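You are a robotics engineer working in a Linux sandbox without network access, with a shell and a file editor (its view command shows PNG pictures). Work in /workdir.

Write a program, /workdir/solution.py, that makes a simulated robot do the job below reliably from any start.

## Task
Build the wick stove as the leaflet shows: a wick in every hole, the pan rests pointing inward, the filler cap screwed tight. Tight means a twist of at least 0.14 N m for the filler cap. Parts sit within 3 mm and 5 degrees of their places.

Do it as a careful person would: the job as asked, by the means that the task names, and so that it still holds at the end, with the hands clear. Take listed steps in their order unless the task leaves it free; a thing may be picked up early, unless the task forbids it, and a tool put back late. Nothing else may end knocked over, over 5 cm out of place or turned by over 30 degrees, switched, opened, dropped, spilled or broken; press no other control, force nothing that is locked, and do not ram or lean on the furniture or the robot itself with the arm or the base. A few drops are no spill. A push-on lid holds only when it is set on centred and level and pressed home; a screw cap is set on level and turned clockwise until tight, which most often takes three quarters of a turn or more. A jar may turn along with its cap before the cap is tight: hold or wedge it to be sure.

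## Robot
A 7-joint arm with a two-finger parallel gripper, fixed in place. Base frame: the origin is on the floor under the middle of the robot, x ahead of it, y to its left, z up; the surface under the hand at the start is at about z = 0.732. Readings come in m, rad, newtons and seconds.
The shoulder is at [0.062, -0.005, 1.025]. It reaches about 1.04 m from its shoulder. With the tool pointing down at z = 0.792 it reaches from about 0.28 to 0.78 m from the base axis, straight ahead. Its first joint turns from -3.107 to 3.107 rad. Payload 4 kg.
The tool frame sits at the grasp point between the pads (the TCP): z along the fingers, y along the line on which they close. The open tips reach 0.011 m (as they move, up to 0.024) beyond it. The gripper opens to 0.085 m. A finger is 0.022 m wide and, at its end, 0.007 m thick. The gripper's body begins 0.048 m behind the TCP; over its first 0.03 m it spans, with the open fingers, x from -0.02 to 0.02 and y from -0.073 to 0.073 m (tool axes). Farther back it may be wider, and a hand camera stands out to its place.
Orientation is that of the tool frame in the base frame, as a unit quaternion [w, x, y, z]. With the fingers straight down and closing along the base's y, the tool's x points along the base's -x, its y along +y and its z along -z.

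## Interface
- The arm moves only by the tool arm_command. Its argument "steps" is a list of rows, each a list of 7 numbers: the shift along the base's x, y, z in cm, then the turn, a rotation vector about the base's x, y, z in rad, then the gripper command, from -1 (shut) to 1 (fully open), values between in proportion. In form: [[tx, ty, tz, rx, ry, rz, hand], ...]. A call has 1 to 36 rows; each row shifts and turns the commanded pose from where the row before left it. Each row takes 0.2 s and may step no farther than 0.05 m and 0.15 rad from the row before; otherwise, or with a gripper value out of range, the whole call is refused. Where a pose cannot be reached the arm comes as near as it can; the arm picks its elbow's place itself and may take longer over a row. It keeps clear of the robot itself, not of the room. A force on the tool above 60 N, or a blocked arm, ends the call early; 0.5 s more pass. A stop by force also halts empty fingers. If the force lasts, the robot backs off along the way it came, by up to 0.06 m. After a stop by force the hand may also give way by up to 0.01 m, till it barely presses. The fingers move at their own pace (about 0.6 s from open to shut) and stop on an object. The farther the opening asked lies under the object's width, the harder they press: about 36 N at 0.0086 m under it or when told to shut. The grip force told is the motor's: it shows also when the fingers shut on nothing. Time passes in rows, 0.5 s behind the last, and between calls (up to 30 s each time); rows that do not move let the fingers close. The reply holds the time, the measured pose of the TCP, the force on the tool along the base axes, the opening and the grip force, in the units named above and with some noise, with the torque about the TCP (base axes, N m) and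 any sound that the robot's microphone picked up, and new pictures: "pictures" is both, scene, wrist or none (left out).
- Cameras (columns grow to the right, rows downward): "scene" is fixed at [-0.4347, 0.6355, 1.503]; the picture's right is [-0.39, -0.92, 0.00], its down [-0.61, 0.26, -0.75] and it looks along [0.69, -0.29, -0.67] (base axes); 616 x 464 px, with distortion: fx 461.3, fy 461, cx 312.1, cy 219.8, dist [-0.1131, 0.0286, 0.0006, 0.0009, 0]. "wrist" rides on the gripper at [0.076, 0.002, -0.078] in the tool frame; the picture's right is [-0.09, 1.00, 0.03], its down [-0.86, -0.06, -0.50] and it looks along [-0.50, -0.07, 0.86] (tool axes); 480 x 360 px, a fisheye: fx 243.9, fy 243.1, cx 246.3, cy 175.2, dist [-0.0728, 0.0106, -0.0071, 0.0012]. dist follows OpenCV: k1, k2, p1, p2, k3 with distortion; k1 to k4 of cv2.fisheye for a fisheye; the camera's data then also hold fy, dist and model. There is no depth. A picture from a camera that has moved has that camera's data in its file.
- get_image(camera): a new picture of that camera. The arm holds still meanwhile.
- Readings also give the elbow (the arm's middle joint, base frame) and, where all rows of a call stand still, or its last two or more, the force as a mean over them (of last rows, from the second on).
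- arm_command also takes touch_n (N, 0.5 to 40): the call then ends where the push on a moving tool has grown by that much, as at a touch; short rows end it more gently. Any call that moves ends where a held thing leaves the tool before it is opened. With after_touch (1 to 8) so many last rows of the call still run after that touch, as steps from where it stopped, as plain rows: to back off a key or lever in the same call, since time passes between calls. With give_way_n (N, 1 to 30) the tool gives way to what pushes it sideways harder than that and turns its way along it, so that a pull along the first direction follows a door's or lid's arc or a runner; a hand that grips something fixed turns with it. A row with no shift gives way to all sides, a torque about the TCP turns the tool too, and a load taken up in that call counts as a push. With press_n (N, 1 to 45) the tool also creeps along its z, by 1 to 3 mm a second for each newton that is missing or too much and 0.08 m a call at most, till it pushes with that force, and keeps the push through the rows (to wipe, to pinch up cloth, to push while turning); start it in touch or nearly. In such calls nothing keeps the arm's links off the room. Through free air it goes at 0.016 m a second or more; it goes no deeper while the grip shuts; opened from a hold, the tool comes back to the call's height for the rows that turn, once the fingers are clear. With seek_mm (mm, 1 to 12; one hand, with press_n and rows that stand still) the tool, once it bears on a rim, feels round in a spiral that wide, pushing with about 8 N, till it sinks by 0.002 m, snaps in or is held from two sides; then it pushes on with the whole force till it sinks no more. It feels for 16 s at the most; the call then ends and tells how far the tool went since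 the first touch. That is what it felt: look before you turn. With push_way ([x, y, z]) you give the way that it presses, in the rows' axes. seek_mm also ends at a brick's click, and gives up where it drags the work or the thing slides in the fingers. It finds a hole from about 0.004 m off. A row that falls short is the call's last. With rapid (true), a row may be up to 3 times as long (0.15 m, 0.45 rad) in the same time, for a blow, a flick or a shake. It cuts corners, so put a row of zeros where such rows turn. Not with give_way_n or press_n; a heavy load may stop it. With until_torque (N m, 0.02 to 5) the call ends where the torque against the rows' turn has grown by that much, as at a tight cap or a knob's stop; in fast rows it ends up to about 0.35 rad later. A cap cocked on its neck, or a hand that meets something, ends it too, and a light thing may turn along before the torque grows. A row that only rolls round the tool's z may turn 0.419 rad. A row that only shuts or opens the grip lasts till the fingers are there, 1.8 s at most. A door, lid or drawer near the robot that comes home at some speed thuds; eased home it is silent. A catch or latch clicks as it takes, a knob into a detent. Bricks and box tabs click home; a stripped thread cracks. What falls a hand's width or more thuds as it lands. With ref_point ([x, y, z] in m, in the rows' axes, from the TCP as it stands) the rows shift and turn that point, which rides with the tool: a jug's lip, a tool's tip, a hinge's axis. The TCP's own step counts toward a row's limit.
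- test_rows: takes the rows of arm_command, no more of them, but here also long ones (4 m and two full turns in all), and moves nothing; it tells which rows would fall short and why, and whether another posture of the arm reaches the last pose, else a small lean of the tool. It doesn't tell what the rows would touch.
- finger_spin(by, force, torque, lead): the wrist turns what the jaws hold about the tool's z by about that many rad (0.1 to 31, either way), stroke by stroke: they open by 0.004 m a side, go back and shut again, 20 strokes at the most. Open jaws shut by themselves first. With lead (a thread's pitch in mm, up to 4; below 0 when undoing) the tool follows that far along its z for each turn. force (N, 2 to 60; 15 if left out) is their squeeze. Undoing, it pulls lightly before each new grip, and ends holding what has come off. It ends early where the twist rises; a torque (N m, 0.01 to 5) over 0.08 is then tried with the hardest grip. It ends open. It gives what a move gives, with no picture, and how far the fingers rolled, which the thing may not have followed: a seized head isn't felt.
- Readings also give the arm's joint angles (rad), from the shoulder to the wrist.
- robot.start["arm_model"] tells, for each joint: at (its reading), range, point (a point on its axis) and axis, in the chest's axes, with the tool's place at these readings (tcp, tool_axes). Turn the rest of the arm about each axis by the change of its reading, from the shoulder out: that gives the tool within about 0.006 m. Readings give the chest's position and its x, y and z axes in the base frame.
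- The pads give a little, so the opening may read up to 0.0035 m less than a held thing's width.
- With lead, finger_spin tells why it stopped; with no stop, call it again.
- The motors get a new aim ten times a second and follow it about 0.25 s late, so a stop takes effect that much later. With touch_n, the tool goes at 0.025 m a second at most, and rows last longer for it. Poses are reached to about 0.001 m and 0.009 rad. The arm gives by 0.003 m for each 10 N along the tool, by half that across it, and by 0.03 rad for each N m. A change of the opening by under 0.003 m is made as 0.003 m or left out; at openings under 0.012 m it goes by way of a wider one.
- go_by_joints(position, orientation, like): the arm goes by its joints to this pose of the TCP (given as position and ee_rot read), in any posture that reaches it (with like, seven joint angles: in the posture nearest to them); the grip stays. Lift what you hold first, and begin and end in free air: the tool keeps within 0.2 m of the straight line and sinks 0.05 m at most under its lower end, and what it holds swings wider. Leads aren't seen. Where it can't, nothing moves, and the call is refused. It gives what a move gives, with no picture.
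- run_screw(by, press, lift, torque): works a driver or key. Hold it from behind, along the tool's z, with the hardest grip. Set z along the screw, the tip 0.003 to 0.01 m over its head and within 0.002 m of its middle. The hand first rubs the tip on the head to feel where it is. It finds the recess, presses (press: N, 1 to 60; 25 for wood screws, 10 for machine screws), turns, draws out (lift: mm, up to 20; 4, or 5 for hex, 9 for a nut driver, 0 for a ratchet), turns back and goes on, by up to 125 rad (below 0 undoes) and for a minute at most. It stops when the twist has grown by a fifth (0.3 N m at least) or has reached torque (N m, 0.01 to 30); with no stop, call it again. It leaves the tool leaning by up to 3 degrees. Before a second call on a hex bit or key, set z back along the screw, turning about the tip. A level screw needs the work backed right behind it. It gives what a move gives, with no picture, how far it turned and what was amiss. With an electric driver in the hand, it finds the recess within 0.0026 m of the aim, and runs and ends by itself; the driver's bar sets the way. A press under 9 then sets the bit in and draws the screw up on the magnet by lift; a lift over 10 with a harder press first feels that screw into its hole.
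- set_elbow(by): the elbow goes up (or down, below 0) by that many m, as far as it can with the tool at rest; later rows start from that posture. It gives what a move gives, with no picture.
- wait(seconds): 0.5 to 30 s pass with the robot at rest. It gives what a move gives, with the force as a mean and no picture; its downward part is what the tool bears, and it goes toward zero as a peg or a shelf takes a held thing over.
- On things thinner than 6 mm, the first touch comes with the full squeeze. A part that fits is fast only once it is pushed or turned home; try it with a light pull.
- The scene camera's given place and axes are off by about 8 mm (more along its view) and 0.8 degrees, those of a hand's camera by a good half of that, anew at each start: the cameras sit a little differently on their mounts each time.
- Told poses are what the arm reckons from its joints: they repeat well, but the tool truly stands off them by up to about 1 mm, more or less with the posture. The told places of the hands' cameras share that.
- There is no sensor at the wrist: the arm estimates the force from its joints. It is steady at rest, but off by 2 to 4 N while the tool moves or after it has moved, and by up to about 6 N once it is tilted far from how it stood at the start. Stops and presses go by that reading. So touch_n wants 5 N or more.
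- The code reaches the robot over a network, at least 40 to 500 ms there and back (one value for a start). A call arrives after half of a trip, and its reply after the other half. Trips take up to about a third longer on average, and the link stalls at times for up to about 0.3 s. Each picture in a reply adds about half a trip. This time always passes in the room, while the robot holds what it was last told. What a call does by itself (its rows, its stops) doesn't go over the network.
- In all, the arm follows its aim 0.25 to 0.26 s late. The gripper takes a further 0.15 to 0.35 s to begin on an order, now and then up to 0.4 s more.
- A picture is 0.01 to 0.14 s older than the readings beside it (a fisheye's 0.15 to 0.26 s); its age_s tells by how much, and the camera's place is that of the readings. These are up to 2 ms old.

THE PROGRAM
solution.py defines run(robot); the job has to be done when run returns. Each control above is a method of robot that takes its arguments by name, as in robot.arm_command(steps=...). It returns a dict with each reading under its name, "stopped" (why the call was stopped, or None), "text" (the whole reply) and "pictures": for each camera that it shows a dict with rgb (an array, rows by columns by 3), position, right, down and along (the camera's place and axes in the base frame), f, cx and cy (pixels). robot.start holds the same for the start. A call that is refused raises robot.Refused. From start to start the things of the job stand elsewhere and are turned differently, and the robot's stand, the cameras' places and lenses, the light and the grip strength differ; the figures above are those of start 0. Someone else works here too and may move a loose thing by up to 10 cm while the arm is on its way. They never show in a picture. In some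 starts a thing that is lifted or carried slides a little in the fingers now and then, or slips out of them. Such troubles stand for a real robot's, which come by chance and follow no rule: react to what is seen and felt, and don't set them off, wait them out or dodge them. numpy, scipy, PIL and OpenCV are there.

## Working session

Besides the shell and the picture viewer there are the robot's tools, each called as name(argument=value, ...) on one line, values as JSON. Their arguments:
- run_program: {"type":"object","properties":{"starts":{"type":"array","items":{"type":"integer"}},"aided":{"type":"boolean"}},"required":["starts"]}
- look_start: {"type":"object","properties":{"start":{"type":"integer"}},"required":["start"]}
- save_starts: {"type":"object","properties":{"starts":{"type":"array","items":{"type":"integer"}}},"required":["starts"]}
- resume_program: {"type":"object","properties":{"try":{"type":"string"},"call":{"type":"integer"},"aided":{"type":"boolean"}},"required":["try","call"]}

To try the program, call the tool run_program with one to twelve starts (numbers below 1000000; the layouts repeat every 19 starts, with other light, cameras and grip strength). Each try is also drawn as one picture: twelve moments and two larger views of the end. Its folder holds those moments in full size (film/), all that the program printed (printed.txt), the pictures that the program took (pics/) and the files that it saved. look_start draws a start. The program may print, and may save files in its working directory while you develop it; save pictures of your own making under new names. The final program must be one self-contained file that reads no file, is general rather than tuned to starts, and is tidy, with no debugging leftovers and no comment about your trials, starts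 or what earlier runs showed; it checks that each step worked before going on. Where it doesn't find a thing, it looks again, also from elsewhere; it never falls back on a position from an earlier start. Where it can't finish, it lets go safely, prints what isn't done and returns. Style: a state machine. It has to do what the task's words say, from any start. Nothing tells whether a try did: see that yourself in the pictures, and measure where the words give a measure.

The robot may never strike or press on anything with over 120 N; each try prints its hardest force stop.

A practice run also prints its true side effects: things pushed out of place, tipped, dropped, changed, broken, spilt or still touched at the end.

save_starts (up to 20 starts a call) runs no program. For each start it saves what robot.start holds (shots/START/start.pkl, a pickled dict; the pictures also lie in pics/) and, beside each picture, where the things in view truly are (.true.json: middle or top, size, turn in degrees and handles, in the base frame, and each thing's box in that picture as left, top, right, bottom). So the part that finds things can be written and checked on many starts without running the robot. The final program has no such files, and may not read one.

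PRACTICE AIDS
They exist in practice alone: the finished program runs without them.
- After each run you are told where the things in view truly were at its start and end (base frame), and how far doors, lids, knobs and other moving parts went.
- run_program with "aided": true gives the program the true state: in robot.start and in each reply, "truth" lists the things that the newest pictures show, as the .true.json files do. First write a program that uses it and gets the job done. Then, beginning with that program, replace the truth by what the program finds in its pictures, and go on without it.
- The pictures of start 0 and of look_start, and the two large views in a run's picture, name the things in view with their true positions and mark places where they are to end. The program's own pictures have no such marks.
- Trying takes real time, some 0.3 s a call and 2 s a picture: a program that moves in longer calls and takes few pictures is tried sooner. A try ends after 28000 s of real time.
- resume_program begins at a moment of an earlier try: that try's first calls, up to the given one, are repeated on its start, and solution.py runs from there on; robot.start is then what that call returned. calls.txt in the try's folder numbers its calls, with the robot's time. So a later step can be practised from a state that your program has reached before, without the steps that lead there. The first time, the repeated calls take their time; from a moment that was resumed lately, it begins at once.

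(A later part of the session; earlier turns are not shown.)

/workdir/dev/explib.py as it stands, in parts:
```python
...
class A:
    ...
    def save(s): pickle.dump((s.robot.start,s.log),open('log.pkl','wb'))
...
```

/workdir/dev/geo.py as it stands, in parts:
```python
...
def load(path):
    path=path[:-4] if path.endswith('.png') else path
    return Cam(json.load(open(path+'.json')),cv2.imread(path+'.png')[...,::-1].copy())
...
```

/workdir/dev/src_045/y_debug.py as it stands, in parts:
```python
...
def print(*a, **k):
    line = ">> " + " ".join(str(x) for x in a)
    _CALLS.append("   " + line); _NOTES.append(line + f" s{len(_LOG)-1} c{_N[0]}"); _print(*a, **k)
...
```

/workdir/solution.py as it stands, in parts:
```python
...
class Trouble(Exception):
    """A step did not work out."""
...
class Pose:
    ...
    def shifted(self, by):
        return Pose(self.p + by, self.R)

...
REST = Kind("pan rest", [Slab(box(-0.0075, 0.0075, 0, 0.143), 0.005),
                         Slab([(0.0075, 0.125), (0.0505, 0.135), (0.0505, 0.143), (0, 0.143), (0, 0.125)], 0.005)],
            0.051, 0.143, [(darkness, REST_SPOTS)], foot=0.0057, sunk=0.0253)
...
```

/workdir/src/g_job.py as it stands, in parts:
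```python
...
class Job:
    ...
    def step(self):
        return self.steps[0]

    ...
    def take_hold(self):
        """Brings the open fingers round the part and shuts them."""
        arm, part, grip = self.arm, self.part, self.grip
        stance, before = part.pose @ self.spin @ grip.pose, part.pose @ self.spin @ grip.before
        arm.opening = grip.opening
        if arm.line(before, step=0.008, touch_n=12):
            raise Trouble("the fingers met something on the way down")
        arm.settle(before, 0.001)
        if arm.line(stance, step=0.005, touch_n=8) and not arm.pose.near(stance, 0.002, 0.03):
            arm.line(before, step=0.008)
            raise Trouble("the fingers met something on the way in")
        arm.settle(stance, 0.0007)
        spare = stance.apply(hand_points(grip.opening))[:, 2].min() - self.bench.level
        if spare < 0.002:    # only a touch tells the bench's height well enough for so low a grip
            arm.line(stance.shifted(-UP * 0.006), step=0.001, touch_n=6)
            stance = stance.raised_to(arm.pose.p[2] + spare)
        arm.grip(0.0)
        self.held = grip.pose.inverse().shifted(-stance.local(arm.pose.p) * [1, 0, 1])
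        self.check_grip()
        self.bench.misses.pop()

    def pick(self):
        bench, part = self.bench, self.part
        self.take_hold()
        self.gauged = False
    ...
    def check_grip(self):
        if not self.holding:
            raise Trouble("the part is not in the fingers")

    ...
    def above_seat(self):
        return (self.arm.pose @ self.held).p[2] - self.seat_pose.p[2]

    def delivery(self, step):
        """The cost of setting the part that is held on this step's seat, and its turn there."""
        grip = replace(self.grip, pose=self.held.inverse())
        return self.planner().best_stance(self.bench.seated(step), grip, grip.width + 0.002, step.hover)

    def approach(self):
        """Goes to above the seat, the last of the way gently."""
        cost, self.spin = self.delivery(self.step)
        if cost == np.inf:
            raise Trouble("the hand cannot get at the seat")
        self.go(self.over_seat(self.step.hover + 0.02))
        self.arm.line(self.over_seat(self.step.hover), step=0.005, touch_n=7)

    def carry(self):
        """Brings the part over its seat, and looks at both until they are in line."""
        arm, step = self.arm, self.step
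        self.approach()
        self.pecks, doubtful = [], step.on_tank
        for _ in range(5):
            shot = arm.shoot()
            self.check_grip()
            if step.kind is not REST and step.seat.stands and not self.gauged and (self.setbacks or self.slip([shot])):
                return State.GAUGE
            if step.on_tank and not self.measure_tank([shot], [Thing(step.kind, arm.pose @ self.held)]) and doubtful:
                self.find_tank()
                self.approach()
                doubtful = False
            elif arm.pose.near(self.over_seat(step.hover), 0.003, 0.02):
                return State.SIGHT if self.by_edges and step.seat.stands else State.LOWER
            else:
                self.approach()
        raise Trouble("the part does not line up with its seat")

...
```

```bash
cd /workdir && ls runs/045_start369/pics | sed -n '170,324p' | grep json | tr '\n' ' '; python3 - <<'P'
import json,glob
fs=sorted(glob.glob('/workdir/runs/045_start369/pics/*wrist.json'))
d=json.load(open(fs[100])); print(d)
for f in fs[84:150]:
    d=json.load(open(f)); print(f[-15:-11], [round(x,4) for x in d['position']], [round(x,3) for x in d['along']])
P
cat dev/mg.py | head -40; ls dev | tr '\n' ' '
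```

```text
427_wrist.json 441_wrist.json 443_wrist.json 445_wrist.json 454_wrist.json 468_wrist.json 470_wrist.json 472_wrist.json 474_wrist.json 483_wrist.json 486_wrist.json 489_wrist.json 492_wrist.json 495_wrist.json 502_wrist.json 505_wrist.json 508_wrist.json 512_wrist.json 515_wrist.json 522_wrist.json 525_wrist.json 528_wrist.json 531_wrist.json 534_wrist.json 541_wrist.json 545_wrist.json 548_wrist.json 551_wrist.json 554_wrist.json 562_wrist.json 565_wrist.json 568_wrist.json 571_wrist.json 574_wrist.json 582_wrist.json 585_wrist.json 588_wrist.json 591_wrist.json 594_wrist.json 601_wrist.json 604_wrist.json 607_wrist.json 610_wrist.json 614_wrist.json 621_wrist.json 624_wrist.json 627_wrist.json 630_wrist.json 633_wrist.json 640_wrist.json 643_wrist.json 646_wrist.json 649_wrist.json 653_wrist.json 660_wrist.json 663_wrist.json 666_wrist.json 678_wrist.json 690_wrist.json 693_wrist.json 695_wrist.json 697_wrist.json 699_wrist.json 701_wrist.json 713_wrist.json 727_wrist.json 729_wrist.json 732_wrist.json 734_wrist.json 744_wrist.json 757_wrist.json 759_wrist.json 761_wrist.json 763_wrist.json 772_wrist.json 781_wrist.json 783_wrist.json {'position': [0.5545, 0.5989, 1.0534], 'right': [0.9126, -0.403, -0.0699], 'down': [-0.3795, -0.8981, 0.2223], 'along': [-0.1524, -0.1762, -0.9725], 'f': 266.0, 'cx': 235.5, 'cy': 177.0, 'fy': 265.1, 'dist': [-0.1394, 0.0059, -0.0049, 0.0008], 'model': 'fisheye', 'age_s': 0.217}
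/441 [0.5315, 0.512, 1.086] [-0.326, -0.286, -0.901]
/443 [0.4418, 0.5166, 1.0867] [0.222, -0.364, -0.905]
/445 [0.7324, 0.4117, 0.9834] [-0.163, -0.171, -0.972]
/454 [0.4783, 0.5507, 1.0557] [-0.19, -0.132, -0.973]
/468 [0.5322, 0.5122, 1.0564] [-0.324, -0.279, -0.904]
/470 [0.4421, 0.5177, 1.0567] [0.22, -0.37, -0.902]
/472 [0.6704, 0.0823, 1.043] [-0.168, 0.392, -0.904]
/474 [0.603, 0.0883, 1.0203] [0.149, 0.147, -0.978]
/483 [0.5543, 0.597, 1.0543] [-0.143, -0.176, -0.974]
/486 [0.5544, 0.5989, 1.0536] [-0.151, -0.182, -0.972]
/489 [0.5538, 0.5984, 1.0539] [-0.148, -0.179, -0.973]
/492 [0.5544, 0.5988, 1.0536] [-0.147, -0.184, -0.972]
/495 [0.5541, 0.5983, 1.0535] [-0.149, -0.18, -0.972]
/502 [0.5547, 0.5979, 1.0534] [-0.152, -0.177, -0.973]
/505 [0.5555, 0.5983, 1.0532] [-0.155, -0.18, -0.971]
/508 [0.5544, 0.5983, 1.0534] [-0.145, -0.18, -0.973]
/512 [0.5545, 0.5989, 1.0534] [-0.152, -0.176, -0.973]
/515 [0.5549, 0.5981, 1.0529] [-0.149, -0.181, -0.972]
/522 [0.553, 0.5979, 1.0532] [-0.145, -0.177, -0.973]
/525 [0.5542, 0.5982, 1.0529] [-0.153, -0.18, -0.972]
/528 [0.5545, 0.5977, 1.053] [-0.145, -0.177, -0.973]
/531 [0.5554, 0.5981, 1.0527] [-0.154, -0.178, -0.972]
/534 [0.5544, 0.5979, 1.0527] [-0.149, -0.179, -0.973]
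/541 [0.5681, 0.3327, 1.0528] [-0.077, 0.221, -0.972]
/545 [0.5673, 0.3322, 1.0526] [-0.077, 0.217, -0.973]
/548 [0.567, 0.33, 1.0557] [-0.077, 0.217, -0.973]
/551 [0.5675, 0.3302, 1.0555] [-0.078, 0.218, -0.973]
/554 [0.5676, 0.3285, 1.0551] [-0.076, 0.228, -0.971]
/562 [0.5682, 0.3308, 1.0551] [-0.085, 0.216, -0.973]
/565 [0.5671, 0.3295, 1.0551] [-0.077, 0.221, -0.972]
/568 [0.5673, 0.3299, 1.055] [-0.076, 0.221, -0.972]
/571 [0.5674, 0.33, 1.0547] [-0.077, 0.222, -0.972]
/574 [0.568, 0.3293, 1.0544] [-0.083, 0.221, -0.972]
/582 [0.5679, 0.3301, 1.0544] [-0.078, 0.217, -0.973]
/585 [0.5665, 0.3296, 1.0542] [-0.077, 0.221, -0.972]
/588 [0.5671, 0.3294, 1.054] [-0.076, 0.223, -0.972]
/591 [0.5664, 0.3302, 1.0544] [-0.074, 0.221, -0.972]
/594 [0.5669, 0.3303, 1.0542] [-0.079, 0.217, -0.973]
/601 [0.5663, 0.3299, 1.054] [-0.076, 0.219, -0.973]
/604 [0.5673, 0.3294, 1.054] [-0.077, 0.222, -0.972]
/607 [0.5672, 0.3301, 1.054] [-0.079, 0.218, -0.973]
/610 [0.5673, 0.3305, 1.0536] [-0.077, 0.219, -0.973]
/614 [0.5663, 0.3302, 1.0532] [-0.074, 0.225, -0.972]
/621 [0.5661, 0.3301, 1.0538] [-0.073, 0.216, -0.974]
/624 [0.5661, 0.3299, 1.0534] [-0.07, 0.224, -0.972]
/627 [0.5669, 0.33, 1.0536] [-0.074, 0.216, -0.974]
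/630 [0.5665, 0.3308, 1.0533] [-0.075, 0.221, -0.972]
/633 [0.5671, 0.3299, 1.0531] [-0.076, 0.218, -0.973]
/640 [0.5669, 0.3302, 1.0529] [-0.077, 0.221, -0.972]
/643 [0.5673, 0.3296, 1.053] [-0.075, 0.22, -0.973]
/646 [0.5666, 0.3298, 1.0527] [-0.076, 0.221, -0.972]
/649 [0.5684, 0.3298, 1.0529] [-0.08, 0.219, -0.972]
/653 [0.568, 0.3299, 1.0529] [-0.079, 0.219, -0.973]
/660 [0.568, 0.3302, 1.0524] [-0.083, 0.219, -0.972]
/663 [0.568, 0.3301, 1.0522] [-0.081, 0.221, -0.972]
/666 [0.5682, 0.3295, 1.0525] [-0.079, 0.219, -0.973]
/678 [0.5673, 0.3307, 1.0656] [-0.076, 0.218, -0.973]
/690 [0.5193, 0.3357, 1.0988] [0.13, 0.32, -0.938]
/693 [0.5725, 0.3745, 1.0997] [-0.29, 0.086, -0.953]
/695 [0.5431, 0.4154, 1.1007] [-0.09, -0.287, -0.954]
/697 [0.4892, 0.3766, 1.0991] [0.333, -0.05, -0.942]
/699 [0.4596, 0.3887, 1.0897] [0.427, -0.029, -0.904]
/701 [0.484, 0.4634, 1.0434] [0.2, -0.408, -0.891]
/713 [0.4876, 0.4568, 1.0319] [0.185, -0.38, -0.906]
/727 [0.4695, 0.4032, 1.1031] [0.386, -0.174, -0.906]
/729 [0.5463, 0.4506, 1.1044] [-0.102, -0.417, -0.903]
import sys,re,collections
D=collections.defaultdict(list)
for d in sys.argv[1:]:
    n=d.split('start')[1]
    for l in open(d+'/notes.txt'):
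        m=re.match(r'([a-z ]+?)( \d)?: (locate|inspect|tank|survey [a-z ]+?) s(\d+) c\d+ (\S+) ?(\S*)',l)
        if not m: continue
        k,_,t,s,a,b=m.groups();v=float(a)*(float(b) if t in('locate','inspect') else 1)
        D[(t,'' if t.startswith('survey') else k)].append((v,f"{n}:{s}"))
for k in sorted(D):
    v=sorted(D[k]);print(' '.join(k).ljust(24),'med %.2f |'%v[len(v)//2][0],' '.join('%.2f(%s)'%x for x in v[:4]))
cal0.py e70.py e71.py e72.py e73.py e74.py e75.py ed.py ex explib.py fallen.pkl fp geo.py gp.py k0.npy meas1.py meas2.py meas3.py meas4.py mg.py mont.py old scen_cap.py scen_drop.py scen_kin.py scen_probe.py scen_r343.py scen_rests.py scen_scatter.py scen_sight.py scen_singles.py scen_small.py scen_tubes.py scen_unwind.py sd.py show.py sight.pkl sightlog.pkl sl.py src_035 src_039 src_045 t1.py t10.py t100.py t11.py t12.py t13.py t14.py t15.py t16.py t17.py t18.py t19.py t2.py t20.py t21.py t22.py t23.py t24.py t3.py t30.py t31.py t4.py t40.py t41.py t42.py t5.py t50.py t51.py t52.py t53.py t54.py t55.py t56.py t57.py t58.py t59.py t6.py t60.py t61.py t62.py t63.py t63a.py t64.py t65.py t66.py t67.py t68.py t69.py t7.py t70.py t71.py t72.py t73.py t74.py t74a.py t75.py t76.py t77.py t78.py t79.py t8.py t80.py t81.py t82.py t83.py t84.py t85.py t86.py t87.py t88.py t9.py t90.py t91.py t92.py t93.py t94.py t95.py t96.py t97.py t98.py t99.py two.sh util.py z_collect.py 
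```

```bash
cd /workdir && grep -n "def leaflet" -B22 -A22 src/f_plan.py; python3 - <<'P'
from PIL import Image
d='/workdir/runs/045_start369/pics/'
ims=[Image.open(d+f'{k}_wrist.png') for k in (483,541,666,678,744,772)]
W=Image.new('RGB',(1440,720))
for i,m in enumerate(ims): W.paste(m,(480*(i%3),360*(i//3)))
W.save('/tmp/n.png')
P
```

```text
1-# ---------------------------------------------------------------- the steps, and how to hold their parts
2-
3-@dataclass(eq=False)
4-class Step:
5-    """A part and its seat in the tank's frame. A step that is not final only sets the part down for a new grip."""
6-    name: str
7-    kind: Kind
8-    seat: Pose
9-    entry: float         # how far above its seat the part meets the tank
10-    hover: float         # how far above its seat it is lined up
11-    final: bool = True
12-
13-    @property
14-    def on_tank(self):
15-        return np.hypot(*self.seat.p[:2]) < BODY[0]
16-
17-
18:def leaflet():
19-    holes = [upright(place) for place in circle(HOLE_RING, 0.042)]
20-    sockets = [upright(FITTING_RING * heading(angle) + UP * 0.051, angle + np.pi) for angle in SOCKET_ANGLES]
21-    return [Step("filler cap", CAP, upright(FITTING_RING * heading(0.0) + UP * 0.0614), 0.0046, 0.020),
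22-            *(Step(f"wick {i}", WICK, seat, 0.028, 0.040) for i, seat in enumerate(holes, 1)),
23-            Step("wide sleeve", WIDE, upright(UP * 0.060), 0.010, 0.052),
24-            Step("narrow sleeve", NARROW, upright(UP * 0.070), 0.010, 0.087),
25-            Step("flame spreader", SPREADER, upright(UP * 0.152), 0.008, 0.022),
26-            Step("wind shield", SHIELD, upright(UP * 0.052), 0.010, 0.075),
27-            *(Step(f"pan rest {i}", REST, seat, 0.027, 0.040) for i, seat in enumerate(sockets, 1))]
28-
29-
30-@cache
31-def hand_points(gap):
32-    """Points all over the hand, in the tool frame."""
33-    points = []
34-    for limits in hand_boxes(gap).reshape(-1, 3, 2):
35-        spacing = 0.007 if limits[2, 1] > -0.02 else 0.013
36-        grid = np.stack(np.meshgrid(*(np.linspace(a, b, int((b - a) / spacing) + 2) for a, b in limits)), -1)
37-        points.append(grid[((grid == limits[:, 0]) | (grid == limits[:, 1])).any(-1)])
38-    return np.vstack(points)
39-
40-
```

View /tmp/n.png

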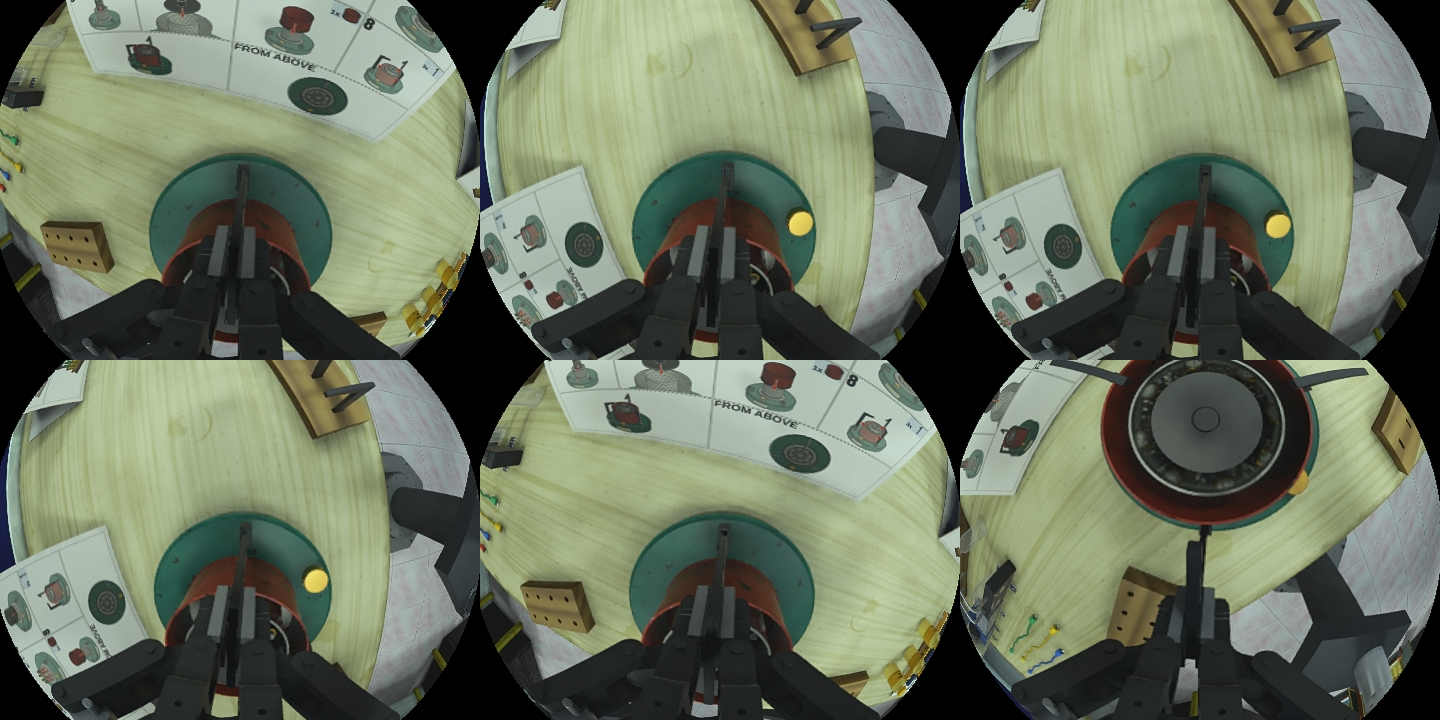

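```bash
cd /workdir && python3 - <<'P'
p='src/g_job.py'
s=open(p).read()
def sub(a,b):
    global s
    assert s.count(a)==1,(s.count(a),a)
    s=s.replace(a,b)
sub('''                self.approach()
        raise Trouble("the part does not line up with its seat")
''','''                self.approach()
        if arm.reply["stopped"]:
            self.check_slide()
        raise Trouble("the part does not line up with its seat")
''')
sub('''        self.check_grip()
        early = self.above_seat() - self.step.entry
        if self.step.kind is REST and early > 0.0025:
            self.held = self.held.shifted(-early * self.arm.pose.R[2])
            raise Trouble("the part has slid in the fingers")
''','''        self.check_grip()
        self.check_slide()
''')
sub('''    def delivery(self, step):
''','''    def check_slide(self):
        """A pan rest that touches down early has slid in the fingers by that much."""
        early = self.above_seat() - self.step.entry
        if self.step.kind is REST and early > 0.0025:
            self.held = self.held.shifted(-early * self.arm.pose.R[2])
            raise Trouble("the part has slid in the fingers")

    def delivery(self, step):
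''')
open(p,'w').write(s)
P
./build.sh final && awk 'length>120 {print FILENAME": "FNR": "length}' solution.py; sed -n '/^def grips/,/^def turns/p' src/f_plan.py | head -90; sed -n '/def places_aside/,$p' src/f_plan.py | head -50
```

```text
def grips(kind, fallen=False):
    """All the ways to take a part, the plainest first."""
    plain = {CAP: [holds(kind, (0.030, 0.048, 0.040), 0.004, 0.006)],
             WICK: [holds(kind, (0.012, 0.028, 0.018), 0.0405, 0.006)],
             WIDE: [holds(kind, (0.0035, 0.018, 0.014), 0.063, 0.010, ((0, -0.0468), (0, 0.0468)))],
             NARROW: [holds(kind, (0.056, 0.072, 0.064), 0.071, 0.009)],
             SPREADER: [holds(kind, (0.014, 0.032, 0.026), 0.013, 0.006)],
             SHIELD: [holds(kind, (0.003, 0.018, 0.012), 0.077, 0.009, ((0, -0.066), (0, 0.066)))],
             REST: [holds(kind, (0.005, 0.022, 0.018), 0.107, 0.018, ((0.006, 0),), (0, 180)),
                    holds(kind, (0.058, 0.074, 0.068), 0.119, 0.014, ((0.0215, 0),), (90, -90), cost=2.0)]}
    others = {CAP: [pinches(kind, 0.030, (0, 1, 0), (0.010, 0.006), (0.007,))],
              WICK: [pinches(kind, 0.012, (0, 1, 0), (0.040, 0.046, 0.033), (0.009, 0.0043)),
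                     pinches(kind, 0.008, (0, 1, 0), (0.014,), (0.004,), cost=3.0),
                     *(pinches(kind, 0.058, (0, 0, way), (0.029,), (0.004,), cost=3.0) for way in (1, -1))],
              WIDE: [holds(kind, (0.0035, 0.018, 0.014), 0.068, 0.008, ((0, -0.0468), (0, 0.0468)), cost=0.2)],
              NARROW: [pinches(kind, 0.055, (0, 1, 0), (0.045, 0.075, 0.02), (0.014,))],
              SPREADER: [pinches(kind, 0.060, (0, 1, 0), (0.0095,), (0.009,))],
              REST: [*(pinches(kind, 0.015, (way, 0, 0), (0.088, 0.11, 0.06, 0.035, 0.012), (0.008, 0.0017))
                       for way in (1, -1)),
                     *(pinches(kind, 0.005, (0, way, 0), (0.095, 0.125, 0.06), (0.014, 0.006)) for way in (1, -1))]}
    ways = sorted(chain(*plain[kind], *others.get(kind, []) * fallen), key=lambda grip: grip.cost)
    return [grip for grip in ways if kind.distance(grip.pose.apply(hand_points(grip.opening - 0.001))).min() > 0.001]


@cache
def turns(kind):
    def places_aside(self, steps):
        """Steps that set the part down for a new grip: on an open seat, where such a part stood, or on its side."""
        step, kind, bench = steps[0], self.part.kind, self.bench
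        homes = [home.pose for home in bench.homes if home.kind is kind and bench.is_free(home, self.part)]
        poses = [home @ upright(np.zeros(3), yaw) for home in homes for yaw in ((0, np.pi) if kind is REST else (0,))]
        for spot in [] if self.part.pose.stands else self.free_spots():
            yaws = self.arm.azimuth(spot) + np.array([0, 45, -45, 90, -90]) * DEG
            tilt = (75 if kind is SPREADER else 90) * DEG      # from there the spreader tips onto its foot
            poses += filter(self.has_room, (pose.shifted(spot) for pose in lying_poses(kind, yaws, tilt)))
        places = [replace(other, name=step.name, final=False) for other in steps[1:] if other.kind is kind]
        for pose in poses:
            seat, entry = bench.tank.pose.inverse() @ pose, kind.sunk * pose.stands
            places.append(replace(step, seat=seat, entry=entry, hover=entry + 0.013, final=False))
        return places

    def nudge(self):
        """A stroke of the shut fingers that pushes the part into the open: the tool's poses at its start and end."""
        random, part, fingers = np.random.default_rng(0), self.part, hand_points(0.0)
        body, best = part.pose.apply(part.kind.points), (np.inf, None)
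        for way in circle(1, 0, 24):
            rooms = [clearances(body + way * length, self.things).min() for length in np.arange(0, 0.071, 0.01)]
            there = part.middle + way * 0.07
            blocked = min(rooms) < min(rooms[0], 0) - 0.002
            if blocked or self.area.depth(there) < min(self.area.depth(part.middle), 0.01):
                continue
            outcome = 30 * abs(level_distance(there, self.arm.shoulder) - 0.54) - 200 * rooms[-1]
            for _ in range(200):
                spot = part.pose.apply(UP * part.kind.height * random.uniform(0.15, 0.85))
                tool = Pose(np.zeros(3), pointing_down(*random.uniform(-1, 1, 3) * [np.pi, 0.6, 0.35]))
                tips = tool.apply(fingers)
                tips = tips[tips[:, 2] < tips[:, 2].min() + 0.003]
                low = max(spot[2] - 0.002, self.bench.level + 0.0015)
                tool = tool.shifted(at_height(spot - tips.mean(0), low - tips[:, 2].min()))
                while clearances(tool.apply(fingers), [part])[0] < 0.004:
                    tool = tool.shifted(-0.003 * way)
                cost = outcome + 100 * abs(np.cross(spot - part.middle, way)[2]) + 2 * self.strain(tool, LIFT)
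                for length in (0, 0.08, 0.04, 0.02, 0.06):
                    if cost < best[0]:
                        cost += 0.4 * self.crowding(tool.shifted(way * length), 0.0)
                if cost + self.strain(tool.shifted(way * 0.08), LIFT) < best[0]:
                    best = (cost, (tool, tool.shifted(way * 0.08)))
        return best[1]
```

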